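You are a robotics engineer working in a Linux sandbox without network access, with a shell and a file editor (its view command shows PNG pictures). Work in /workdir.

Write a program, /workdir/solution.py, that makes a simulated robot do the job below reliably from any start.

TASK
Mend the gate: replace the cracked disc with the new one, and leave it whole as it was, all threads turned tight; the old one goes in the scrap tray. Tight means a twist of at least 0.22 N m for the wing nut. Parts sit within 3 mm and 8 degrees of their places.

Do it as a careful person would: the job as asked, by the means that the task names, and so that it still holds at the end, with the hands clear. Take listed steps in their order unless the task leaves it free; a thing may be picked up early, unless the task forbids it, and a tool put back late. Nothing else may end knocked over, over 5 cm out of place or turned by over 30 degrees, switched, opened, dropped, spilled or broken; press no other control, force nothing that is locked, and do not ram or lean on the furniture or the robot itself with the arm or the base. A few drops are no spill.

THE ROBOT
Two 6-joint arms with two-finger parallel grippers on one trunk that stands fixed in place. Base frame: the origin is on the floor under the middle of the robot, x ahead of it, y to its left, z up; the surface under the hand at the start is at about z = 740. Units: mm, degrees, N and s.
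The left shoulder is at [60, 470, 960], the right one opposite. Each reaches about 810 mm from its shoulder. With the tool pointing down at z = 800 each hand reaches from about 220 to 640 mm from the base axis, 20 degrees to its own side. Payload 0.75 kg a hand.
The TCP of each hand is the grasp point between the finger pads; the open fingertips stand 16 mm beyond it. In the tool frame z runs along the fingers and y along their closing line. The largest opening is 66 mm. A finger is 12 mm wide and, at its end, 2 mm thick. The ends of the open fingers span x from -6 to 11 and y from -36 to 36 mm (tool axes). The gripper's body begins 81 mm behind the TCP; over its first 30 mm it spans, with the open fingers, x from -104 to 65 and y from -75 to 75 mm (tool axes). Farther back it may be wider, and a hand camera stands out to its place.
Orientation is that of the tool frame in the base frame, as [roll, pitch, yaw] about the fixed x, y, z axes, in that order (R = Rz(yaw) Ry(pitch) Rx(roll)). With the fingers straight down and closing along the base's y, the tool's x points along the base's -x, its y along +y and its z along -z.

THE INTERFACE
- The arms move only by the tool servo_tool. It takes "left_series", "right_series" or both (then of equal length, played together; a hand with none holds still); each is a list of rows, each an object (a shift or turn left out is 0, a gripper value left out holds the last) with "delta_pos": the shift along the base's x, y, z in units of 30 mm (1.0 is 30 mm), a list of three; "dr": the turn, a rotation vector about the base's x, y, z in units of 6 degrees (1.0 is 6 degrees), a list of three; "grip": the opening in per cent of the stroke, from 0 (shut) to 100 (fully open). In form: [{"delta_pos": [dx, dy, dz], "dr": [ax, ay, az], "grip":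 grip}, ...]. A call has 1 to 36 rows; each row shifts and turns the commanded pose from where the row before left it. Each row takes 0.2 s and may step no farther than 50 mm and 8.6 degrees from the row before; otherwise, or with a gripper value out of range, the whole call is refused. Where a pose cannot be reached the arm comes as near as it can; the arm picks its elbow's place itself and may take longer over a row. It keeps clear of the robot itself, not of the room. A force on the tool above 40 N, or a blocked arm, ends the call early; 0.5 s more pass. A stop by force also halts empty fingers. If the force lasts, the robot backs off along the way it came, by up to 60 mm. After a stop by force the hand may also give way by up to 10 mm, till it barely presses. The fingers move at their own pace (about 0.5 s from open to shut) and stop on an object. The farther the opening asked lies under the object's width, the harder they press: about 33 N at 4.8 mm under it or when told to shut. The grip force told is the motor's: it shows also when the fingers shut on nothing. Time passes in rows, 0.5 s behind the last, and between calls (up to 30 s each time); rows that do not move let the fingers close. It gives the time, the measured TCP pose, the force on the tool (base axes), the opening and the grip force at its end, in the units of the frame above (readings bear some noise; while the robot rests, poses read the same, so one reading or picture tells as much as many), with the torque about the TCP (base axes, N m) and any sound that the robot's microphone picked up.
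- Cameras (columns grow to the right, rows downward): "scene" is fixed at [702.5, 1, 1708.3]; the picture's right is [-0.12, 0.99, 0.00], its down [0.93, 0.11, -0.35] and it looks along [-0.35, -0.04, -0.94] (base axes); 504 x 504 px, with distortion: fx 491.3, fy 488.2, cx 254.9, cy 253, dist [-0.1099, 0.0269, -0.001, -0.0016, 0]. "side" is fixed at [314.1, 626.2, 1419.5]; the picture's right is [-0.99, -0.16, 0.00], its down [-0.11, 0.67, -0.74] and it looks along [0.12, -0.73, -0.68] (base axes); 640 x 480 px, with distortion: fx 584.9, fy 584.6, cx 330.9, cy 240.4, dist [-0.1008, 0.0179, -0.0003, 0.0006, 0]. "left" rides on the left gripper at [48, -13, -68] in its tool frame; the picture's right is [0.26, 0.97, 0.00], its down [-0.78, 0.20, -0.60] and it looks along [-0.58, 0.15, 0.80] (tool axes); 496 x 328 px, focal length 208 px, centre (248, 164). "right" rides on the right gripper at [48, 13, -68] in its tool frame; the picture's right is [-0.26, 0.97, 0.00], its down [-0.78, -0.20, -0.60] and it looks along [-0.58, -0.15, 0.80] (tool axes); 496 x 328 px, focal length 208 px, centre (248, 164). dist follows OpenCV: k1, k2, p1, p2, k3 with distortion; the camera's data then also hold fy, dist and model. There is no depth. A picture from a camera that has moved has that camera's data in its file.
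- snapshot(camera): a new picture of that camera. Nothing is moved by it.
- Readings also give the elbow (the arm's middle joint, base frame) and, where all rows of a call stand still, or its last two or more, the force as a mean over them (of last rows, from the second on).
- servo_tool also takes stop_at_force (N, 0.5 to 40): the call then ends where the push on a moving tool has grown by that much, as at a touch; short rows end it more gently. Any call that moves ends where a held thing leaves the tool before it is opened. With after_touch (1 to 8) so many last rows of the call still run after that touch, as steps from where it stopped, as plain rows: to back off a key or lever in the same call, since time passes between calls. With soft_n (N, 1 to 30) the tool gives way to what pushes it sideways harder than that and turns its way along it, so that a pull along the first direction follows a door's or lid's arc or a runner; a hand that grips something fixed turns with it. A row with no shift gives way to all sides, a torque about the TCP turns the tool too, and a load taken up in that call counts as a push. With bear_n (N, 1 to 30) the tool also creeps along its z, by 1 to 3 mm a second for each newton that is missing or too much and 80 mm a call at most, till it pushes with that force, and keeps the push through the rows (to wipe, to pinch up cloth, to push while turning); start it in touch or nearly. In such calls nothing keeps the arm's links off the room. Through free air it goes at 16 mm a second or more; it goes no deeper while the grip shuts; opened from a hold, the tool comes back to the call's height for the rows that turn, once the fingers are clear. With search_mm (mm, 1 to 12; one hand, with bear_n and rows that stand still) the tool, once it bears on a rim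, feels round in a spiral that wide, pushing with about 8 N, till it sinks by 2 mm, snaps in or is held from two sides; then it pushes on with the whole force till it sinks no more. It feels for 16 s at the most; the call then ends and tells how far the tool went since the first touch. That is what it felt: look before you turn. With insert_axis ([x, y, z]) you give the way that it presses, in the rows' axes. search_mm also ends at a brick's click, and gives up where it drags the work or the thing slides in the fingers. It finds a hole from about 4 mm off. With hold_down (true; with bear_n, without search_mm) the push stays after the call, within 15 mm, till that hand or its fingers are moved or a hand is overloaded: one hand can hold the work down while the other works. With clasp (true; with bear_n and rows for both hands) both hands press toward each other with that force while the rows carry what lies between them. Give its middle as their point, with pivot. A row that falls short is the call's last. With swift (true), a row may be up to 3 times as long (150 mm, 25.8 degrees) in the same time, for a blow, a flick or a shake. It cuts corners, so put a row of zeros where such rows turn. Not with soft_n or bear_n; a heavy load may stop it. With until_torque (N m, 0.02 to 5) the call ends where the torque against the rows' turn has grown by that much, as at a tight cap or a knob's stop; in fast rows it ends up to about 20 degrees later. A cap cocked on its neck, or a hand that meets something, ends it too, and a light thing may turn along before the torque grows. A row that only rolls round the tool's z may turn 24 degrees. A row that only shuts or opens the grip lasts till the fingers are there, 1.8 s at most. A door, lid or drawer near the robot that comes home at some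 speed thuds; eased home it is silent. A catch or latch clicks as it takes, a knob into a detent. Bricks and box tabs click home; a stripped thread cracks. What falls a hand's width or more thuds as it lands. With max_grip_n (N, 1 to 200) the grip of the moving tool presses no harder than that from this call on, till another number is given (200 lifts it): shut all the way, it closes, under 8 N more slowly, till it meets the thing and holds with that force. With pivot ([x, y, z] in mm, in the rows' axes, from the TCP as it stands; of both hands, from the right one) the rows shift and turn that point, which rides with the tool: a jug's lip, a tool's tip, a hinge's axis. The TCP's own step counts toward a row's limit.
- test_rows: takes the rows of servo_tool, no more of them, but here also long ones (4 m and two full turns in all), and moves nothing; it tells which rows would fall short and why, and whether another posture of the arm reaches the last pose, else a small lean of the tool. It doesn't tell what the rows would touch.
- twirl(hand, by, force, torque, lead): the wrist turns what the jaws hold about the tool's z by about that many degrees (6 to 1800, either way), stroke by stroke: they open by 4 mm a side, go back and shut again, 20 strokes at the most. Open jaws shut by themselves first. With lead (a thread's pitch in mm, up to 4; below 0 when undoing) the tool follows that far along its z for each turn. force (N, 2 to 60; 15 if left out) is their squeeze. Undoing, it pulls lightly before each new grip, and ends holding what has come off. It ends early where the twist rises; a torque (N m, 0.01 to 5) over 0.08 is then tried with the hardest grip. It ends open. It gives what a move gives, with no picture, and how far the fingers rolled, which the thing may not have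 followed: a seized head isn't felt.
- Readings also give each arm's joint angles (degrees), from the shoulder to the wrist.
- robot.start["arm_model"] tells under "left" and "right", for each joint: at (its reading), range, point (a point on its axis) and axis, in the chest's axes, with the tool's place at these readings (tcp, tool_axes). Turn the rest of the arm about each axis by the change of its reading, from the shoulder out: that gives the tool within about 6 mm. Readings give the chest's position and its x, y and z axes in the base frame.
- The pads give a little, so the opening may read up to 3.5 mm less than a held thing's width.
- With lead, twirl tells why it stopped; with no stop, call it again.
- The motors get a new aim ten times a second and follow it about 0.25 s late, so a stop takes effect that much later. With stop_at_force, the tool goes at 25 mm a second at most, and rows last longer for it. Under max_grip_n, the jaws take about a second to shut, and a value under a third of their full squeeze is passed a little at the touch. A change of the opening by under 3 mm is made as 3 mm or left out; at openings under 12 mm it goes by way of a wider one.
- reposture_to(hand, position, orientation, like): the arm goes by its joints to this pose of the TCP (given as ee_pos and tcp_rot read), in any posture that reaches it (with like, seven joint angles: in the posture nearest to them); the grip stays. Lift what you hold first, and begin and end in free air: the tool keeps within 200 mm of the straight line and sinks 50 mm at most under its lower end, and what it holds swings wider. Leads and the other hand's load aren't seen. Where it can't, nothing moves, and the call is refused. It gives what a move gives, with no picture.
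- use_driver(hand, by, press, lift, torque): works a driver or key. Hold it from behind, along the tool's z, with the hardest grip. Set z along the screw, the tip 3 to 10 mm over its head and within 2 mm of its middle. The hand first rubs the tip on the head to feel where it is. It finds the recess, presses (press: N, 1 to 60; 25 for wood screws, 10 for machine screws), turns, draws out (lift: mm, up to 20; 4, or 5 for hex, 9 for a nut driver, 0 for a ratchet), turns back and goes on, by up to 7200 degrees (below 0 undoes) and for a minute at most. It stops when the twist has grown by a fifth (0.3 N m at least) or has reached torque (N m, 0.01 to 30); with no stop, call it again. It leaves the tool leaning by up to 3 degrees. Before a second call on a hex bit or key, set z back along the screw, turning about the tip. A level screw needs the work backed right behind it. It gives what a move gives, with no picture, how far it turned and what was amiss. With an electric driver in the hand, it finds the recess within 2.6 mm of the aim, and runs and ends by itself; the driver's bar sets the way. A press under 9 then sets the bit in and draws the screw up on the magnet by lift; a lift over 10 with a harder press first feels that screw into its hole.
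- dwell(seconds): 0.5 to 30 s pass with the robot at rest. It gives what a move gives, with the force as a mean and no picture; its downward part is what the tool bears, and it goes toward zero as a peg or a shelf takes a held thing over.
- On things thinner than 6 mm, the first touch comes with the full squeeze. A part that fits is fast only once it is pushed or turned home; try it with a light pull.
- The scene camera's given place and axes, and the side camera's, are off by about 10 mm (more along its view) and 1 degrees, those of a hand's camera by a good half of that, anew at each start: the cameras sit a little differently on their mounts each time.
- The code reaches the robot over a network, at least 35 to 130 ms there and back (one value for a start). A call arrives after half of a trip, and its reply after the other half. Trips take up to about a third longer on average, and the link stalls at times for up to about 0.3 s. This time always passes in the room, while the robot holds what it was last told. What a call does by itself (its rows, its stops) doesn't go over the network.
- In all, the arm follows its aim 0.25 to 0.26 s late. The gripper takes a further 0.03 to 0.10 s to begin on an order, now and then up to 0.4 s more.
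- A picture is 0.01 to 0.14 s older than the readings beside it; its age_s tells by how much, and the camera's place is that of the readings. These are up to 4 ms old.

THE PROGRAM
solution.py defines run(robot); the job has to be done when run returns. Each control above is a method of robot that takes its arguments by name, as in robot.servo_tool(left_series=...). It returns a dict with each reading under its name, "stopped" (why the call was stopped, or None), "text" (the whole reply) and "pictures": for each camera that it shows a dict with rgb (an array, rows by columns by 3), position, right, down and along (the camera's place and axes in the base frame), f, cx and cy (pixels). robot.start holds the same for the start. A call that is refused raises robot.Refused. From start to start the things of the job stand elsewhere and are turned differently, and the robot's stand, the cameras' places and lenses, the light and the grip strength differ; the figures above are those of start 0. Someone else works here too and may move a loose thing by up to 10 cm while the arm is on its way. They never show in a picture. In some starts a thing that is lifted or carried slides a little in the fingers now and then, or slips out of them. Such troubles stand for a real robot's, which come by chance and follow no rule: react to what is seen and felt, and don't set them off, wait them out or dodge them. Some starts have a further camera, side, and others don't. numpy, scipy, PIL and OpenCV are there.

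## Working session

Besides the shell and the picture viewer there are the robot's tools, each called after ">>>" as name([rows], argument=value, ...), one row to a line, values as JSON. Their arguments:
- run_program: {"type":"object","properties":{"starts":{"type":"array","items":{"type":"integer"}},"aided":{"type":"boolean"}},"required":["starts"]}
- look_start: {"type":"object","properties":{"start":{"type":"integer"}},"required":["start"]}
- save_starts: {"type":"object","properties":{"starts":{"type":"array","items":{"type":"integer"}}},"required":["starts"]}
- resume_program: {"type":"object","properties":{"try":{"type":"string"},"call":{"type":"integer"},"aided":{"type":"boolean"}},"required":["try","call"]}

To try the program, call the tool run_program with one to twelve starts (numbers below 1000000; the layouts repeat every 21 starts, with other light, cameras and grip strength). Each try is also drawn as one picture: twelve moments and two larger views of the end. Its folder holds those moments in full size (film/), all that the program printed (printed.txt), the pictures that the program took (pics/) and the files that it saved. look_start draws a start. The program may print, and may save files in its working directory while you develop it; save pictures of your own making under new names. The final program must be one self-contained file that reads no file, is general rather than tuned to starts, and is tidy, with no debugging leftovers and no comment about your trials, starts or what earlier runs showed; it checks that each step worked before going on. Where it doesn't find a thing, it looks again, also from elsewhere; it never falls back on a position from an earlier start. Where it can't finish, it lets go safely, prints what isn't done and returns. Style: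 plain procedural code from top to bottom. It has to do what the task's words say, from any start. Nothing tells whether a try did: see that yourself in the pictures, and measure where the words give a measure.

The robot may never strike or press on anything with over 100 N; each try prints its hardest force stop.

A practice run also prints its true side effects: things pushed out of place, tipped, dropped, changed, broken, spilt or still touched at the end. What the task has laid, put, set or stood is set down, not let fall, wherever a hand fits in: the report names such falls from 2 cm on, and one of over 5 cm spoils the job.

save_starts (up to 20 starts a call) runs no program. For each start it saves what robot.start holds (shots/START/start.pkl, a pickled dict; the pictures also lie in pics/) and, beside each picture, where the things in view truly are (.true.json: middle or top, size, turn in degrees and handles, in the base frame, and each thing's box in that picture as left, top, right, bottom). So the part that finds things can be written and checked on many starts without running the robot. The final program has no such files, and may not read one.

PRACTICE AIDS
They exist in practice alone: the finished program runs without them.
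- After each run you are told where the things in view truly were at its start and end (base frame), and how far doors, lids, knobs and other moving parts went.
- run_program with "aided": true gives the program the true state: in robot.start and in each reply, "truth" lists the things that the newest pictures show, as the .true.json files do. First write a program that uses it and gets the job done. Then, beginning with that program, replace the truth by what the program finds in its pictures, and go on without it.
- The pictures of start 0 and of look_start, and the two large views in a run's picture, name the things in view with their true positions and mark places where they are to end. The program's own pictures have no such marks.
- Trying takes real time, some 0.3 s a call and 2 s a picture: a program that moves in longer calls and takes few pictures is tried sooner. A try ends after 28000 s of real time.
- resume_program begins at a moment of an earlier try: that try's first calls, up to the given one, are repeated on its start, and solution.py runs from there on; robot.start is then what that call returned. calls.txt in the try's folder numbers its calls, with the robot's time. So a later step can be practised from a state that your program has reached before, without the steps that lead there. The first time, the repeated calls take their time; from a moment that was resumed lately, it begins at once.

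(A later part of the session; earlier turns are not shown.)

```bash
cd /workdir; ls -la . w runs; cat w/kin.py; cat w/vis.py
```

```text
.:
total 32
drwxr-xr-x  7 agent agent 4096 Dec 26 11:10 .
drwxr-xr-x 22 root  root  4096 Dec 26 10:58 ..
drwxr-xr-x  2 agent agent 4096 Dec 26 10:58 pics
drwxr-xr-x  7 agent agent 4096 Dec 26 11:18 runs
drwxr-xr-x 42 agent agent 4096 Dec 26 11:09 shots
-rw-r--r--  1 agent agent 2382 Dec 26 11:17 solution.py
drwxr-xr-x  3 agent agent 4096 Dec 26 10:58 start0
drwxr-xr-x  2 agent agent 4096 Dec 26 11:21 w

runs:
total 28
drwxr-xr-x 7 agent agent 4096 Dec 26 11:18 .
drwxr-xr-x 7 agent agent 4096 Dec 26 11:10 ..
drwxr-xr-x 4 agent agent 4096 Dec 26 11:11 003_start0
drwxr-xr-x 4 agent agent 4096 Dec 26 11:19 004_start1
drwxr-xr-x 4 agent agent 4096 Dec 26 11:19 004_start10
drwxr-xr-x 4 agent agent 4096 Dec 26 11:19 004_start2
drwxr-xr-x 4 agent agent 4096 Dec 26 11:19 004_start4

w:
total 267040
drwxr-xr-x 2 agent agent      4096 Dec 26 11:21 .
drwxr-xr-x 7 agent agent      4096 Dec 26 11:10 ..
-rw-r--r-- 1 agent agent       633 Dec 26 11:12 a1.py
-rw-r--r-- 1 agent agent       366 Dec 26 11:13 a2.py
-rw-r--r-- 1 agent agent       826 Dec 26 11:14 a3.py
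-rw-r--r-- 1 agent agent      1052 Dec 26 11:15 a4.py
-rw-r--r-- 1 agent agent       955 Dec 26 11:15 a5.py
-rw-r--r-- 1 agent agent      1928 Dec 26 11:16 a6.py
-rw-r--r-- 1 agent agent       695 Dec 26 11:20 a7.py
-rw-r--r-- 1 agent agent      1581 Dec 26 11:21 a8.py
-rw-r--r-- 1 agent agent      2337 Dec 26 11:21 fing.py
-rw-r--r-- 1 agent agent      3377 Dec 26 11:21 fing2.py
-rw-r--r-- 1 agent agent       776 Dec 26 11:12 kin.py
-rw-r--r-- 1 agent agent       585 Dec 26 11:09 list.py
-rw-r--r-- 1 agent agent   2551755 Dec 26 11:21 m.png
-rw-r--r-- 1 agent agent   1521452 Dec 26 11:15 m2.png
-rw-r--r-- 1 agent agent     15057 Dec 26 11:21 mounts.pkl
-rw-r--r-- 1 agent agent   5407002 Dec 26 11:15 res3.pkl
-rw-r--r-- 1 agent agent  59296842 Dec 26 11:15 res4.pkl
-rw-r--r-- 1 agent agent 102289237 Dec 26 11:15 views.pkl
-rw-r--r-- 1 agent agent 102289237 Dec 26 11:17 views2.pkl
-rw-r--r-- 1 agent agent      8718 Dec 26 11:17 vis.py
import numpy as np
from scipy.spatial.transform import Rotation as Rot
from scipy.optimize import least_squares
IDX=[0,1,3,4,5,6]
def fk(model,q,chest=np.array([0,0,960.])):
    R=np.eye(3); t=np.zeros(3)
    for i in IDX:
        a=np.array(model['axis'][i],float); a/=np.linalg.norm(a); p=np.array(model['point'][i])
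        Ri=Rot.from_rotvec(a*np.radians(q[i]-model['at'][i])).as_matrix()
        t=t+R@(p-Ri@p); R=R@Ri
    return R@np.array(model['tcp'])+t+chest, R@Rot.from_matrix(np.array(model['tool_axes']).T).as_matrix()
def ik(model,p,R,q0):
    def f(x):
        q=np.zeros(7); q[IDX]=x
        pp,RR=fk(model,q)
        return np.r_[pp-p,200*Rot.from_matrix(RR@R.T).as_rotvec()]
    x=least_squares(f,np.array(q0)[IDX]).x
    q=np.zeros(7); q[IDX]=x
    return q
import numpy as np, cv2, pickle, json
from scipy.spatial.transform import Rotation as Rot
np.set_printoptions(precision=2,suppress=True,linewidth=200)
def T_(R,t):
    T=np.eye(4); T[:3,:3]=R; T[:3,3]=t; return T
def Rz(a): return Rot.from_euler('z',a,degrees=True).as_matrix()
def cam_T(p):
    R=np.c_[p['right'],p['down'],p['along']]
    return T_(Rot.from_matrix(R).as_matrix(),p['position'])
def proj(p,Tco,P):
    X=P@Tco[:3,:3].T+Tco[:3,3]
    x=X[...,0]/X[...,2]; y=X[...,1]/X[...,2]
    if p.get('dist') is not None:
        k1,k2,p1,p2,k3=p['dist']; r2=x*x+y*y; g=1+k1*r2+k2*r2**2+k3*r2**3
        x,y=x*g+2*p1*x*y+p2*(r2+2*x*x), y*g+p1*(r2+2*y*y)+2*p2*x*y
    return np.stack([p['f']*x+p['cx'],p.get('fy',p['f'])*y+p['cy']],-1)
def rect(p,Tco,xr,yr,s,z=0):
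    xs=np.arange(xr[0],xr[1],1/s); ys=np.arange(yr[1],yr[0],-1/s)
    X,Y=np.meshgrid(xs,ys); uv=proj(p,Tco,np.stack([X,Y,X*0+z],-1)).astype(np.float32)
    return cv2.remap(p['rgb'],uv[...,0],uv[...,1],cv2.INTER_CUBIC)
def truth(s):
    T={}
    for c in ('scene','side','left','right'):
        for t in json.load(open(f'/workdir/shots/{s}/pics/000_{c}.true.json'))['things']: T[t['name']]=t
    return T
def start(s): return pickle.load(open(f'/workdir/shots/{s}/start.pkl','rb'))
def save(name,im): cv2.imwrite('/workdir/w/'+name,np.ascontiguousarray(im[:,:,::-1]) if im.ndim==3 else im)
def tile(ims,n):
    ims=list(ims)
    while len(ims)%n: ims.append(ims[0]*0)
    return np.vstack([np.hstack(ims[i:i+n]) for i in range(0,len(ims),n)])

def poly_samples(V,step,margin=1.0,z=0,closed=True):
    V=np.array(V,float); P=[];N=[]
    for a,b in zip(V,np.roll(V,-1,0)) if closed else zip(V[:-1],V[1:]):
        L=np.linalg.norm(b-a); t=(b-a)/L
        k=max(1,int(round((L-2*margin)/step)))
        for u in margin+(L-2*margin)*(np.arange(k)+.5)/k:
            P.append([*(a+u*t),z]); N.append([t[1],-t[0],0])
    return np.array(P),np.array(N)
def circ(c,r,n,z=0,sign=1):
    a=np.arange(n)*2*np.pi/n; N=np.c_[np.cos(a),np.sin(a),0*a]
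    return N*r+[c[0],c[1],z], N*sign
def panel_outline(x0=-46,L=250,W=200,d=4,tw=14,ty=70.6,td=4,g=0):
    V=[]; s=L/21; h=W/2
    for i in range(21):
        y=-h+(d if i%2 else 0); e=g if i%2==0 else -g
        V+=[(x0+i*s-(e if i else 0),y),(x0+(i+1)*s+(e if i<20 else 0),y)]
    for c in (-ty,ty): V+=[(x0+L,c-tw/2),(x0+L+td,c-tw/2),(x0+L+td,c+tw/2),(x0+L,c+tw/2)]
    V+=[(x,-y) for x,y in V[41::-1]]
    s=W/17
    for i in range(1,17,2): V+=[(x0,h-i*s-g),(x0+d,h-i*s-g),(x0+d,h-(i+1)*s+g),(x0,h-(i+1)*s+g)]
    return V
def step_T(x): return T_(Rot.from_rotvec(x[:3]).as_matrix(),x[3:6])
def measure(p,img,Tco,P,N,C,rng):
    """edge = brighter inside along channel weights C; returns uv, normal, offset, strength"""
    uv=proj(p,Tco,P); tang=np.cross([0,0,1.],N)
    t=proj(p,Tco,P+.1*tang)-uv; n=np.c_[t[:,1],-t[:,0]]; n/=np.linalg.norm(n,axis=1)[:,None]+1e-9
    n*=np.sign(((proj(p,Tco,P+.1*N)-uv)*n).sum(1))[:,None]
    s=np.arange(-rng-1,rng+1.01,.5)
    g=(uv[:,None]+s[None,:,None]*n[:,None]).astype(np.float32)
    prof=(cv2.remap(img,g[...,0],g[...,1],cv2.INTER_LINEAR,borderMode=cv2.BORDER_REPLICATE)*C[:,None]).sum(-1)
    d=prof[:,:-2]-prof[:,2:]
    k=1+np.argmax(d[:,1:-1],1); i=np.arange(len(P))
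    a,b,c=d[i,k-1],d[i,k],d[i,k+1]
    off=s[k+1]+.5*np.clip(.5*(a-c)/np.minimum(a-2*b+c,-1e-6),-1,1)
    H,W=img.shape[:2]
    z=(P@Tco[2,:3]+Tco[2,3])
    ok=(uv[:,0]>2)&(uv[:,0]<W-3)&(uv[:,1]>2)&(uv[:,1]<H-3)&(b>=a)&(b>=c)&(z>10)
    return uv,n,off,b*ok
def fit(p,Tco,P,N,C,ranges=(6,4,3,2,2,2),mask=None,thr=6):
    img=cv2.GaussianBlur(p['rgb'].astype(np.float32),(0,0),.6)
    bias=0
    for rng in ranges:
        uv,n,off,b=measure(p,img,Tco,P,N,C,rng)
        ok=b>thr
        if mask is not None:
            ij=np.clip(np.round(uv).astype(int),0,[img.shape[1]-1,img.shape[0]-1]); ok&=~mask[ij[:,1],ij[:,0]]
        J=np.stack([((proj(p,Tco@step_T(np.eye(6)[k]*1e-4),P)-uv)*n).sum(1)/1e-4 for k in range(6)]+[np.ones(len(P))],1)
        x=np.zeros(7); x[6]=bias
        for it in range(6):
            r=off-J@x; w=ok/(1+(r/(rng*.2 if it>1 else rng))**2)**2
            x=np.linalg.solve(J.T@(J*w[:,None])+np.diag([100,100,100,.01,.01,.01,1]),J.T@(w*off))
        Tco=Tco@step_T(x); bias=x[6]
    r=off-J@x
    return Tco,dict(r=r,w=w,ok=ok,bias=bias,uv=uv,n=n,off=off,inl=(ok&(abs(r)<.6)),J=J)
def finger_mask(p):
    g=cv2.GaussianBlur(p['rgb'],(0,0),1).max(2)
    m=cv2.morphologyEx((g<38).astype(np.uint8),cv2.MORPH_OPEN,np.ones((9,9)))
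    return cv2.dilate(m,np.ones((9,9)))>0
def coarse(p,Tco,P,N,C,mask,sig,seed=0):
    rs=np.random.default_rng(seed)
    img=p['rgb'].astype(np.float32)
    H,W=img.shape[:2]
    best=None
    Tcs=np.array([Tco])
    for blur,sc,n in ((5,1,6000),(3,.4,4000),(2,.15,3000),(1.2,.06,2000)):
        f=cv2.GaussianBlur(img[...,0],(0,0),blur)
        gx=cv2.Sobel(f,-1,1,0)*blur/8; gy=cv2.Sobel(f,-1,0,1)*blur/8
        uv,nn,_,_=measure(p,img,Tcs[0],P,N,C,2)
        x=rs.normal(size=(n,6))*sig*sc; x[:len(Tcs)]=0
        D=np.tile(np.eye(4),(n,1,1)); D[:,:3,:3]=Rot.from_rotvec(x[:,:3]).as_matrix(); D[:,:3,3]=x[:,3:]
        Ts=D@Tcs[np.arange(n)%len(Tcs)]
        X=P@Ts[:,:3,:3].transpose(0,2,1)+Ts[:,None,:3,3]
        u=(p['f']*X[...,0]/X[...,2]+p['cx']); v=(p['f']*X[...,1]/X[...,2]+p['cy'])
        ok=(u>0)&(u<W-1)&(v>0)&(v<H-1)&(X[...,2]>10)
        u=np.clip(u+.5,0,W-1).astype(int); v=np.clip(v+.5,0,H-1).astype(int)
        s=-(gx[v,u]*nn[:,0]+gy[v,u]*nn[:,1])*np.sign(C.sum(1))
        s=(np.tanh(s/15)*ok*~mask[v,u]).sum(1)
        Tcs=Ts[np.argsort(-s)[:20]]
    return Tcs[0]
def draw(p,uv,good,k=2):
    im=cv2.resize(p['rgb'],None,fx=k,fy=k,interpolation=cv2.INTER_CUBIC)
    for a,g in zip(uv,good):
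        if abs(a).max()<2000: cv2.circle(im,(int((a[0]+.5)*k),int((a[1]+.5)*k)),1,(0,255,0) if g else (255,0,0),-1)
    return im
def panel_model(x0=-46,L=250,W=200,d=4,tw=14,ty=70.6,td=4,g=0,sx=188,sw=4,sl=11.8,sp=23.53,R=41,hx=-25,hr=12,zd=3,disc=True):
    G=[poly_samples(panel_outline(x0,L,W,d,tw,ty,td,g),3.3)+([1,0,0],0)]
    for k in range(-3,4):
        G.append(poly_samples([(sx-sw/2,k*sp-sl/2),(sx-sw/2,k*sp+sl/2),(sx+sw/2,k*sp+sl/2),(sx+sw/2,k*sp-sl/2)],3.3)+([1,0,0],1))
    if disc:
        G.append(circ((0,0),R,80,zd,-1)+([1,0,0],2))
        G.append(circ((hx,0),hr,30,zd,-1)+([1,0,0],3))
    return np.vstack([g[0] for g in G]),np.vstack([g[1] for g in G]),np.vstack([np.tile(g[2],(len(g[0]),1)) for g in G]).astype(np.float32),np.concatenate([[g[3]]*len(g[0]) for g in G])
def pose_T(r,h): return T_(Rot.from_euler('xyz',r[h+'_tcp_rot'],degrees=True).as_matrix(),r[h+'_ee_pos'])
def show(T): return '%s %s'%(T[:3,3],Rot.from_matrix(T[:3,:3]).as_rotvec(degrees=True))

PP=dict(x0=-46,L=254,W=200,d=5,d2=5,tw=13,ty=68,td=4,g=0.1,g2=0.05,sx=193,sw=4.8,sl=12.6,sp=24,R=41,hx=-24,hr=12.1,zd=3,lx=0,ls=254/21,ss=190/15)
def panel_outline(x0,L,W,d,d2,tw,ty,td,g,g2,lx,ls,ss,**k):
    h=W/2; V=[(x0,-h+d)]; mid=x0+L/2+lx
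    for i in range(10):
        c=mid+(2*i-9)*ls; a,b=c-ls/2-g,c+ls/2+g
        V+=[(a,-h+d),(a,-h),(b,-h),(b,-h+d)]
    V+=[(x0+L,-h+d)]; side=list(V)
    for c in (-ty,ty): V+=[(x0+L,c-tw/2),(x0+L+td,c-tw/2),(x0+L+td,c+tw/2),(x0+L,c+tw/2)]
    V+=[(x,-y) for x,y in side[::-1]]
    for i in range(3,-4,-1):
        c=2*i*ss; a,b=c+ss/2-g2,c-ss/2+g2
        V+=[(x0,a),(x0+d2,a),(x0+d2,b),(x0,b)]
    return V
def polyk(V,ks,z=0):
    V=np.array(V,float); P=[];N=[]
    for a,b,k in zip(V,np.roll(V,-1,0),ks):
        L=np.linalg.norm(b-a); t=(b-a)/L
        for u in 1+(L-2)*(np.arange(k)+.5)/k:
            P.append([*(a+u*t),z]); N.append([t[1],-t[0],0])
    return np.array(P),np.array(N)
_V=np.array(panel_outline(**PP)); KS=np.maximum(1,np.round((np.linalg.norm(_V-np.roll(_V,-1,0),axis=1)-2)/3.3)).astype(int)
def panel_model(disc=True,**kw):
    q=dict(PP); q.update(kw); globals().update({'_'+k:v for k,v in q.items()})
    G=[polyk(panel_outline(**q),KS)+([1,0,0],0)]
    for k in range(-3,4):
        G.append(polyk([(_sx-_sw/2,k*_sp-_sl/2),(_sx-_sw/2,k*_sp+_sl/2),(_sx+_sw/2,k*_sp+_sl/2),(_sx+_sw/2,k*_sp-_sl/2)],[3,1,3,1])+([1,0,0],1))
    if disc:
        G.append(circ((0,0),_R,80,_zd,-1)+([1,0,0],2))
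        G.append(circ((_hx,0),_hr,30,_zd,-1)+([1,0,0],3))
    return np.vstack([g[0] for g in G]),np.vstack([g[1] for g in G]),np.vstack([np.tile(g[2],(len(g[0]),1)) for g in G]).astype(np.float32),np.concatenate([[g[3]]*len(g[0]) for g in G])
def finger_mask(p):
    g=cv2.GaussianBlur(p['rgb'],(0,0),1).astype(int)
    m=cv2.morphologyEx(((g.max(2)<45)&(g[...,1]-g[...,0]<5)).astype(np.uint8),cv2.MORPH_OPEN,np.ones((7,7)))
    n,lab=cv2.connectedComponents(m)
    m=np.isin(lab,[k for k in set(lab[-1]) if k]).astype(np.uint8)
    return cv2.dilate(m,np.ones((7,7)))>0
```

```bash
cd /workdir; cat w/fing.py; cat w/fing2.py; cat w/a8.py; cat w/a4.py; cat solution.py
```

```text
import sys; sys.path.insert(0,'/workdir/w'); from vis import *
def nominal(h):
    s=1 if h=='left' else -1
    R=np.array([[.2555*s,.9668,0],[0,0,0],[-.5768,.1526*s,.8025]]); R[1]=np.cross(R[2],R[0])
    return np.linalg.inv(T_(Rot.from_matrix(R.T).as_matrix(),[47.6,-12.6*s,-67.9]))
FP=dict(ax=6,ay=2,az=16,adx=.3,ady=.35,cx=-6,cy=0,cz=16,cdx=0.0,cdy=0,bx=6,by=0,bz=16)
def finger_model(gap,q=FP):
    P=[];T=[];G=[]
    for s in (-1,1):
        m=np.array([1,s,1.])
        A=np.array([q['ax'],gap/2+q['ay'],q['az']])*m; B=np.array([q['bx'],gap/2+q['by'],q['bz']])*m; C=np.array([q['cx'],gap/2+q['cy'],q['cz']])*m
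        dA=np.array([q['adx'],q['ady'],-1])*m; dC=np.array([q['cdx'],q['cdy'],-1])*m
        for u in np.linspace(2,26,16): P.append(A+u*dA); T.append(s*dA); G.append(0)
        for u in np.linspace(.2,.8,6): P.append(B+u*(C-B)); T.append(-s*(C-B)); G.append(1)
        for u in np.linspace(3,40,16): P.append(C+u*dC); T.append(-s*dC); G.append(2)
    return np.array(P),np.array(T),np.array(G)
def edges(p,img,Tco,P,Tg,rng):
    uv=proj(p,Tco,P); t=proj(p,Tco,P+.01*Tg)-uv; n=np.c_[t[:,1],-t[:,0]]; n/=np.linalg.norm(n,axis=1)[:,None]+1e-12
    s=np.arange(-rng-1,rng+1.01,.5)
    g=(uv[:,None]+s[None,:,None]*n[:,None]).astype(np.float32)
    prof=cv2.remap(img,g[...,0],g[...,1],cv2.INTER_LINEAR,borderMode=cv2.BORDER_REPLICATE)
    d=prof[:,2:]-prof[:,:-2]
    k=1+np.argmax((d/(prof[:,:-2]+10))[:,1:-1],1); i=np.arange(len(P))
    for _ in range(2):
        k=np.clip(k+(d[i,k+1]>d[i,k]),1,d.shape[1]-2)
    a,b,c=d[i,k-1],d[i,k],d[i,k+1]
    off=s[k+1]+.5*np.clip(.5*(a-c)/np.minimum(a-2*b+c,-1e-6),-1,1)
    H,W=img.shape[:2]
    ok=(uv[:,0]>2)&(uv[:,0]<W-3)&(uv[:,1]>2)&(uv[:,1]<H-3)&(b>=a)&(b>=c)&(b>4)
    return uv,n,off,ok
def load_sets():
    S=[]
    for s in (1,2,4,10):
        L=pickle.load(open(f'/workdir/runs/004_start{s}/log.pkl','rb'))
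        for hh in ('left','right'):
            v=[(L[i][3]['pictures'][hh],L[i-1][3][hh+'_finger_gap']) for i in range(len(L)) if L[i][0]=='snap' and L[i][1]==hh]
            S.append((s,hh,[x for x in v if x[1]>28]))
    return S
if __name__=='__main__':
    S=load_sets(); out=[]
    for s,h,v in S[4:6]:
        for p,gap in (v[0],v[3]):
            P,T,G=finger_model(gap); uv=proj(p,nominal(h),P); out.append(draw(p,uv,G!=1))
    save('m.png',tile(out,2))
import sys; sys.path.insert(0,'/workdir/w'); from fing import *
S=load_sets()
for s in range(40):
    d=start(s)
    for h in ('left','right'): S.append((s,h,[(d['pictures'][h],d[h+'_finger_gap'])]))
def gray(p): return cv2.GaussianBlur(p['rgb'].astype(np.float32).mean(2),(0,0),.6)
def coarse_mount(h,p,gap):
    rs=np.random.default_rng(0); P,Tg,G=finger_model(gap); Ts=np.array([nominal(h)])
    lg=np.log(np.clip(gray(p),15,90)); H,W=lg.shape
    for blur,sc in ((5,1),(3,.4),(1.5,.12)):
        f=cv2.GaussianBlur(lg,(0,0),blur); gx=cv2.Sobel(f,-1,1,0)*blur/8; gy=cv2.Sobel(f,-1,0,1)*blur/8
        _,nn,_,_=edges(p,lg,Ts[0],P,Tg,2); n=3000
        x=rs.normal(size=(n,6))*np.array([.01]*3+[4.5]*3)*sc; x[:len(Ts)]=0
        D=np.tile(np.eye(4),(n,1,1)); D[:,:3,:3]=Rot.from_rotvec(x[:,:3]).as_matrix(); D[:,:3,3]=x[:,3:]
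        Ts=D@Ts[np.arange(n)%len(Ts)]
        X=P@Ts[:,:3,:3].transpose(0,2,1)+Ts[:,None,:3,3]
        u=np.clip(p['f']*X[...,0]/X[...,2]+p['cx']+.5,0,W-1).astype(int); v=np.clip(p['f']*X[...,1]/X[...,2]+p['cy']+.5,0,H-1).astype(int)
        Ts=Ts[np.argsort(-np.tanh(3*(gx[v,u]*nn[:,0]+gy[v,u]*nn[:,1])).sum(1))[:20]]
    return Ts[0]
def logT(D): return np.r_[Rot.from_matrix(D[:3,:3]).as_rotvec(),D[:3,3]]
Ts=[coarse_mount(h,*v[0]) for s,h,v in S]
imgs=[[gray(p) for p,g in v] for s,h,v in S]
keys=['ax','ay','adx','ady','cx','cy','cdx','cdy','bx','by','az','cz']
W0=np.diag(1/np.array([.01]*3+[3.5]*3+[.5])**2)*.3**2
for it,rng in enumerate((8,6,5,4,3,3,2,2,2,2,2,2,2,2)):
    H=np.eye(len(keys))*1e-2; g=np.zeros(len(keys)); st=[]; rr=[]
    for i,(s,h,v) in enumerate(S):
        Js=[];As=[];Os=[];Ws=[]
        for (p,gap),img in zip(v,imgs[i]):
            P,Tg,G=finger_model(gap); uv,n,off,ok=edges(p,img,Ts[i],P,Tg,rng)
            Js.append(np.stack([((proj(p,step_T(np.eye(6)[k]*1e-4)@Ts[i],P)-uv)*n).sum(1)/1e-4 for k in range(6)]+[np.ones(len(P))],1))
            As.append(np.stack([((proj(p,Ts[i],finger_model(gap,{**FP,k:FP[k]+1e-3})[0])-uv)*n).sum(1)/1e-3 for k in keys],1)); Os.append(off); Ws.append(ok)
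        J,A,off,ok=map(np.concatenate,(Js,As,Os,Ws)); x0=np.r_[logT(Ts[i]@np.linalg.inv(nominal(h))),0]
        x=np.zeros(7)
        for k in range(4):
            w=ok/(1+((off-J@x)/(rng*.3))**2)**2
            Hi=np.linalg.inv(J.T@(J*w[:,None])+W0); b=J.T@(w*off)-W0@x0; x=Hi@b
        B=J.T@(A*w[:,None]); H+=A.T@(A*w[:,None])-B.T@Hi@B; g+=A.T@(w*off)-B.T@x; st.append((Hi,B,x)); rr.append(np.median(abs(off-J@x)[ok]))
    for k in ('az','cz'): j=keys.index(k); H[j,j]+=1; g[j]+=16-FP[k]
    dx=np.linalg.solve(H,g)
    for k,d in zip(keys,dx): FP[k]+=d
    for i,(Hi,B,x) in enumerate(st): Ts[i]=step_T(x-Hi@B@dx)@Ts[i]
    print('%.3f %.3f'%(np.median(rr),np.max(rr)),{k:round(float(v),3) for k,v in FP.items()})
X=np.array([np.r_[np.linalg.inv(T)[:3,3]-np.linalg.inv(nominal(h))[:3,3],np.degrees(logT(T@np.linalg.inv(nominal(h)))[:3]),x[2][6],r] for T,(s,h,v),x,r in zip(Ts,S,st,rr)])
print(X.mean(0),X.std(0))
for i in range(8): print(S[i][:2],X[i],X[8+2*S[i][0]+i%2])
print(np.sqrt(np.diag(st[0][0]))*.3, np.sqrt(np.diag(st[10][0]))*.3)
out=[]
for i in (0,3,5):
    s,h,v=S[i]
    for p,gap in (v[0],v[3]):
        P,T,G=finger_model(gap); uv=proj(p,Ts[i],P); out.append(draw(p,uv,G!=1,4)[250:850,500:1450])
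save('m.png',tile(out,2)); pickle.dump((FP,[(s,h,T) for (s,h,v),T in zip(S,Ts)]),open('w/mounts.pkl','wb'))
import sys; sys.path.insert(0,'/workdir/w'); from vis import *; from kin import *
np.set_printoptions(precision=2,suppress=True,linewidth=200,sign=' ',floatmode='fixed')
FP,MT=pickle.load(open('w/mounts.pkl','rb'))
mount={}
for s,h,T in MT[::-1]: mount[s,h]=T
def model(T,disc=True):
    P,N,C,G=panel_model(disc=disc)
    cam=np.linalg.inv(T)[:3,3]
    near=(G==2)&(((cam-P)*N).sum(1)<0)
    P[near,2]=0
    return P,N,C,G
def ana(s,h,p,r):
    t=truth(s)['cracked disc']; Two=T_(Rz(t['yaw']),t['centre'][:2]+[757])
    Tr=pose_T(r,h); T0=mount[s,h]@np.linalg.inv(Tr)@Two; m=finger_mask(p); P,N,C,G=model(T0)
    T=coarse(p,T0,P[::2],N[::2],C[::2],m,np.array([.04]*3+[5]*3))
    T,f=fit(p,T,P,N,C,mask=m,ranges=(4,3,2,2,2,2))
    Tt=Two@np.linalg.inv(T)@mount[s,h]
    q=ik(start(s)['arm_model'][h],Tr[:3,3],Tr[:3,:3],r[h+'_joint angles']); qt=ik(start(s)['arm_model'][h],Tt[:3,3],Tt[:3,:3],q)
    print(s,h[0],f['inl'].sum(),f['ok'].sum(),Tt[:3,3]-Tr[:3,3],Rot.from_matrix(Tt[:3,:3]@Tr[:3,:3].T).as_rotvec(degrees=True),'dq',(qt-q)[IDX],'q',np.round(q[IDX]).astype(int))
L=pickle.load(open('runs/003_start0/log.pkl','rb'))
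ana(0,'left',start(0)['pictures']['left'],start(0))
for i,(tag,r) in enumerate(L):
    if tag=='snap': ana(0,'left',r['pictures']['left'],L[i-1][1])
for s in (1,2,4,10):
    L=pickle.load(open(f'runs/004_start{s}/log.pkl','rb'))
    for hh in ('left','right'):
      ana(s,hh,start(s)['pictures'][hh],start(s))
      for i,(tag,h,c,r) in enumerate(L):
        if tag=='snap' and h==hh and L[i-1][3][h+'_finger_gap']>35: ana(s,h,r['pictures'][h],L[i-1][3])
import sys; sys.path.insert(0,'/workdir/w'); from vis import *
P,N,C,G=panel_model()
acc=[];res=[]
for s in range(40):
  for c in ('scene','side'):
    d=start(s); t=truth(s)['cracked disc']; p=d['pictures'].get(c)
    if p is None: continue
    Two=T_(Rz(t['yaw']),t['centre'][:2]+[757]); T0=np.linalg.inv(cam_T(p))@Two
    im=rect(p,T0,(-100,260),(-150,150),1)[...,0].astype(np.float32)
    tp=np.zeros((220,274),np.float32); tp[12:208,12:260]=1; cv2.circle(tp,(56,110),41,.3,-1)
    m=cv2.matchTemplate(im,tp,cv2.TM_CCOEFF_NORMED); _,sc,_,(x,y)=cv2.minMaxLoc(m)
    T=T0@T_(np.eye(3),[x+56-100,150-y-110,0])
    T,f=fit(p,T,P,N,C,ranges=(3,3,2,2,1.5,1.5,1.5))
    if f['inl'].mean()>.6:
        acc.append(rect(p,T,(-60,220),(-115,115),6)); res.append((p,T))
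        print(s,c,f['inl'].mean().round(2),f['bias'].round(2))
im=np.median(acc,0).astype(np.uint8)
V=np.array(panel_outline(**PP)); cv2.polylines(im,[np.round(np.c_[(V[:,0]+60)*6,(115-V[:,1])*6]).astype(np.int32)],True,(255,0,0))
save('m.png',im); pickle.dump(res,open('w/res4.pkl','wb'))
import numpy as np, pickle, time
from scipy.spatial.transform import Rotation as Rot
LOG=[]
def pose(r,h):
    return np.array(r[h+'_ee_pos'],float), Rot.from_euler('xyz',r[h+'_tcp_rot'],degrees=True)
def run(robot):
    st=robot.start
    T={t['name']:t for t in st['truth']}
    n=np.array(T['wing nut']['centre']); pc=np.array(T['nuc end panel']['centre'])
    cmd={h:pose(st,h) for h in ('left','right')}
    def rec(tag,h,r):
        LOG.append((tag,h,cmd[h],r))
        if tag!='snap':
            p,R=pose(r,h)
            print(tag,h, r.get('time_s'), np.round(p-cmd[h][0],1), np.round((R*cmd[h][1].inv()).as_rotvec(degrees=True),1), r.get(h+'_wrist_force'), r.get(h+'_ft_torque'), r.get(h+'_finger_gap'), r.get('stopped'))
        return r
    def go(h,p,R,grip=None,n=None,still=0,tag='go'):
        cp,cR=cmd[h]
        d=np.array(p)-cp; w=(R*cR.inv()).as_rotvec(degrees=True)
        n=n or int(max(1,np.ceil(np.linalg.norm(d)/25),np.ceil(np.linalg.norm(w)/8)))
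        rows=[{'delta_pos':(d/30/n).tolist(),'dr':(w/6/n).tolist()} for i in range(n)]+[{}]*still
        if grip is not None: rows[0]['grip']=grip
        r=robot.servo_tool(**{h+'_series':rows})
        cmd[h]=np.array(p,float),R
        return rec(tag,h,r)
    def snap(h): return rec('snap',h,robot.snapshot(camera=h))
    def down(yaw): return Rot.from_euler('xyz',[180,0,180+yaw],degrees=True)
    for h,sg in (('left',1),('right',-1)):
        o='right' if h=='left' else 'left'
        go(o,[330,-sg*330,950],down(0))
        sh=np.array([60,470*sg]); v=pc[:2]-sh; dist=np.linalg.norm(v); v/=dist
        xy=sh+v*min(dist-25,560)
        yaw=np.degrees(np.arctan2(v[1],v[0]))
        go(h,[*xy,860],down(yaw)); go(h,[*xy,825],down(yaw))
        for g in (100,80,60,45,30,20,0,100):
            go(h,*cmd[h],grip=g,still=2); snap(h)
        if h=='left':
            rs=np.random.default_rng(0)
            for k in range(4):
                tg=np.array([*xy,830])+rs.normal(size=3)*[8,8,5]
                r=go(h,tg,down(yaw),tag='new')
                for i in range(7):
                    p,R=pose(r,h); print('     err',np.round(tg-p,1))
                    r=go(h,cmd[h][0]+(tg-p),Rot.from_rotvec((down(yaw)*R.inv()).as_rotvec()*.7)*cmd[h][1],tag='fix')
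            for i in range(3): go(h,*cmd[h],tag='still',still=5)
        go(h,[*xy,900],down(yaw))
    pickle.dump(LOG,open('log.pkl','wb'))
```

View /workdir/start0/pics/000_scene.png

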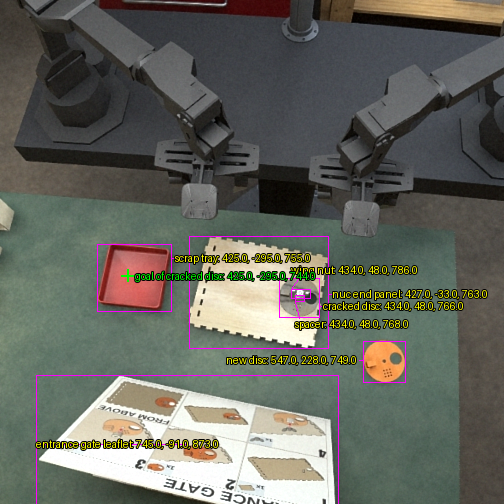

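View /workdir/start0/pics/000_left.png

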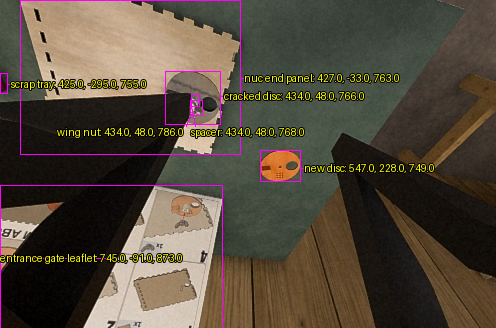

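```bash
cd /workdir; cat w/list.py; python w/list.py | head -50; cat shots/0/pics/000_scene.true.json
```

```text
import json,pickle
for s in range(40):
    d=pickle.load(open(f'shots/{s}/start.pkl','rb'))
    T={}
    for c in ('scene','side','left','right'):
        try:
            for t in json.load(open(f'shots/{s}/pics/000_{c}.true.json'))['things']: T[t['name']]=t
        except Exception as e: pass
    print(s,list(d['pictures']), d['left_ee_pos'], d['chest position'], d['pictures']['scene']['position'],d['pictures']['scene']['rgb'].shape)
    for n,t in T.items():
        if n=='scrap': continue
        print('    ',n,t.get('centre'),t.get('size'),t.get('yaw'),t.get('foot_top_z'))
0 ['scene', 'right', 'left', 'side'] [335.1, 115.4, 1005.1] [0.1, 0.1, 960.1] [7.0250e+02 1.0000e+00 1.7083e+03] (504, 504, 3)
     nuc end panel [427.0, -33.0, 763.0] [254.0, 200.0, 46.0] -95.0 [740.0, 786.0]
     new disc [547.0, 228.0, 749.0] [82.0, 82.0, 18.0] -72.0 [740.0, 758.0]
     spacer [434.0, 48.0, 768.0] [18.0, 18.0, 16.0] -95.0 [760.0, 776.0]
     wing nut [434.0, 48.0, 786.0] [36.0, 14.0, 20.0] -95.0 [776.0, 796.0]
     cracked disc [434.0, 48.0, 766.0] [82.0, 82.0, 18.0] -95.0 [757.0, 775.0]
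     scrap tray [425.0, -295.0, 755.0] [130.0, 130.0, 30.0] -90.0 [740.0, 770.0]
     entrance gate leaflet [745.0, -91.0, 873.0] [420.0, 193.0, 265.0] -95.0 [740.0, 1005.0]
1 ['scene', 'right', 'left', 'side'] [323.6, 143.7, 1012.7] [-0.1, -0.1, 960.0] [ 243.3   23.9 1687.1] (504, 504, 3)
     nuc end panel [364.0, -39.0, 763.0] [254.0, 200.0, 46.0] -89.0 [740.0, 786.0]
     new disc [534.0, 87.0, 749.0] [82.0, 82.0, 18.0] -24.0 [740.0, 758.0]
     spacer [363.0, 42.0, 768.0] [18.0, 18.0, 16.0] -89.0 [760.0, 776.0]
     wing nut [363.0, 42.0, 786.0] [36.0, 14.0, 20.0] -89.0 [776.0, 796.0]
     cracked disc [363.0, 42.0, 766.0] [82.0, 82.0, 18.0] -89.0 [757.0, 775.0]
     scrap tray [425.0, -295.0, 755.0] [130.0, 130.0, 30.0] -90.0 [740.0, 770.0]
     entrance gate leaflet [747.0, -77.0, 873.0] [420.0, 193.0, 265.0] -79.0 [740.0, 1005.0]
2 ['scene', 'right', 'left', 'side'] [341.5, 95.3, 1000.5] [0.1, 0.1, 959.9] [  97.9 -228.  1650.7] (504, 504, 3)
     nuc end panel [347.0, -119.0, 763.0] [254.0, 200.0, 46.0] -100.0 [740.0, 786.0]
     new disc [471.0, 100.0, 749.0] [82.0, 82.0, 18.0] -4.0 [740.0, 758.0]
     spacer [361.0, -40.0, 768.0] [18.0, 18.0, 16.0] -100.0 [760.0, 776.0]
     wing nut [361.0, -40.0, 786.0] [36.0, 14.0, 20.0] -100.0 [776.0, 796.0]
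     cracked disc [361.0, -40.0, 766.0] [82.0, 82.0, 18.0] -100.0 [757.0, 775.0]
     scrap tray [375.0, -345.0, 755.0] [130.0, 130.0, 30.0] -90.0 [740.0, 770.0]
     entrance gate leaflet [707.0, -145.0, 873.0] [420.0, 193.0, 265.0] -102.0 [740.0, 1005.0]
3 ['scene', 'right', 'left', 'side'] [323.3, 143.6, 996.8] [0.0, 0.0, 960.0] [ 270.8    7.7 1724.9] (504, 504, 3)
     nuc end panel [441.0, -35.0, 763.0] [254.0, 200.0, 46.0] -78.0 [740.0, 786.0]
     new disc [525.0, 226.0, 749.0] [82.0, 82.0, 18.0] -111.0 [740.0, 758.0]
     spacer [424.0, 45.0, 768.0] [18.0, 18.0, 16.0] -78.0 [760.0, 776.0]
     wing nut [424.0, 45.0, 786.0] [36.0, 14.0, 20.0] -78.0 [776.0, 796.0]
     cracked disc [424.0, 45.0, 766.0] [82.0, 82.0, 18.0] -78.0 [757.0, 775.0]
     scrap tray [425.0, -295.0, 755.0] [130.0, 130.0, 30.0] -90.0 [740.0, 770.0]
4 ['scene', 'right', 'left', 'side'] [315.0, 162.7, 1080.1] [0.2, 0.0, 959.9] [ 256.3 -241.  1667. ] (504, 504, 3)
     nuc end panel [425.0, -13.0, 763.0] [254.0, 200.0, 46.0] -93.0 [740.0, 786.0]
     new disc [599.0, 155.0, 749.0] [82.0, 82.0, 18.0] 89.0 [740.0, 758.0]
     spacer [429.0, 68.0, 768.0] [18.0, 18.0, 16.0] -93.0 [760.0, 776.0]
     wing nut [429.0, 68.0, 786.0] [36.0, 14.0, 20.0] -93.0 [776.0, 796.0]
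     cracked disc [429.0, 68.0, 766.0] [82.0, 82.0, 18.0] -93.0 [757.0, 775.0]
     scrap tray [475.0, -245.0, 755.0] [130.0, 130.0, 30.0] -90.0 [740.0, 770.0]
5 ['scene', 'right', 'left', 'side'] [355.7, 219.1, 1029.8] [-0.0, 0.2, 959.9] [ -15.8 -271.2 2044.9] (504, 504, 3)
     nuc end panel [441.0, 3.0, 763.0] [254.0, 200.0, 46.0] -78.0 [740.0, 786.0]
     new disc [397.0, 283.0, 749.0] [82.0, 82.0, 18.0] 106.0 [740.0, 758.0]
     spacer [423.0, 82.0, 768.0] [18.0, 18.0, 16.0] -78.0 [760.0, 776.0]
     wing nut [423.0, 82.0, 786.0] [36.0, 14.0, 20.0] -78.0 [776.0, 796.0]
     cracked disc [423.0, 82.0, 766.0] [82.0, 82.0, 18.0] -78.0 [757.0, 775.0]
     scrap tray [425.0, -295.0, 755.0] [130.0, 130.0, 30.0] -90.0 [740.0, 770.0]
6 ['scene', 'right', 'left', 'side'] [309.8, 172.5, 1075.8] [-0.0, 0.1, 960.1] [  46.8 -255.  2020. ] (504, 504, 3)
     nuc end panel [462.0, 32.0, 763.0] [254.0, 200.0, 46.0] -104.0 [740.0, 786.0]
     new disc [499.0, 268.0, 749.0] [82.0, 82.0, 18.0] -44.0 [740.0, 758.0]
     spacer [481.0, 110.0, 768.0] [18.0, 18.0, 16.0] -104.0 [760.0, 776.0]
     wing nut [481.0, 110.0, 786.0] [36.0, 14.0, 20.0] -104.0 [776.0, 796.0]
{"time_s": 0.0, "things": [{"name": "nuc end panel", "centre": [427.0, -33.0, 763.0], "size": [254.0, 200.0, 46.0], "yaw": -95.0, "tilt": 0, "foot_top_z": [740.0, 786.0], "box": [189, 236, 328, 348]}, {"name": "new disc", "centre": [547.0, 228.0, 749.0], "size": [82.0, 82.0, 18.0], "yaw": -72.0, "tilt": 0, "foot_top_z": [740.0, 758.0], "box": [363, 341, 405, 382]}, {"name": "spacer", "centre": [434.0, 48.0, 768.0], "size": [18.0, 18.0, 16.0], "yaw": -95.0, "tilt": 0, "foot_top_z": [760.0, 776.0], "box": [295, 295, 304, 301]}, {"name": "wing nut", "centre": [434.0, 48.0, 786.0], "size": [36.0, 14.0, 20.0], "yaw": -95.0, "tilt":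 0, "foot_top_z": [776.0, 796.0], "box": [291, 289, 310, 298]}, {"name": "cracked disc", "centre": [434.0, 48.0, 766.0], "size": [82.0, 82.0, 18.0], "yaw": -95.0, "tilt": 0, "foot_top_z": [757.0, 775.0], "box": [279, 278, 319, 317]}, {"name": "scrap", "top": [425.0, -295.0, 744.0], "size": [124.0, 124.0], "yaw": -90.0}, {"name": "scrap tray", "centre": [425.0, -295.0, 755.0], "size": [130.0, 130.0, 30.0], "yaw": -90.0, "tilt": 0, "foot_top_z": [740.0, 770.0], "box": [97, 244, 171, 311]}, {"name": "entrance gate leaflet", "centre": [745.0, -91.0, 873.0], "size": [420.0, 193.0, 265.0], "yaw": -95.0, "tilt": 0, "foot_top_z": [740.0, 1005.0], "box": [36, 375, 338, 512]}]}Traceback (most recent call last):
  File "/workdir/w/list.py", line 9, in <module>
    print(s,list(d['pictures']), d['left_ee_pos'], d['chest position'], d['pictures']['scene']['position'],d['pictures']['scene']['rgb'].shape)
    ~~~~~^^^^^^^^^^^^^^^^^^^^^^^^^^^^^^^^^^^^^^^^^^^^^^^^^^^^^^^^^^^^^^^^^^^^^^^^^^^^^^^^^^^^^^^^^^^^^^^^^^^^^^^^^^^^^^^^^^^^^^^^^^^^^^^^^^^^^^
BrokenPipeError: [Errno 32] Broken pipe
```

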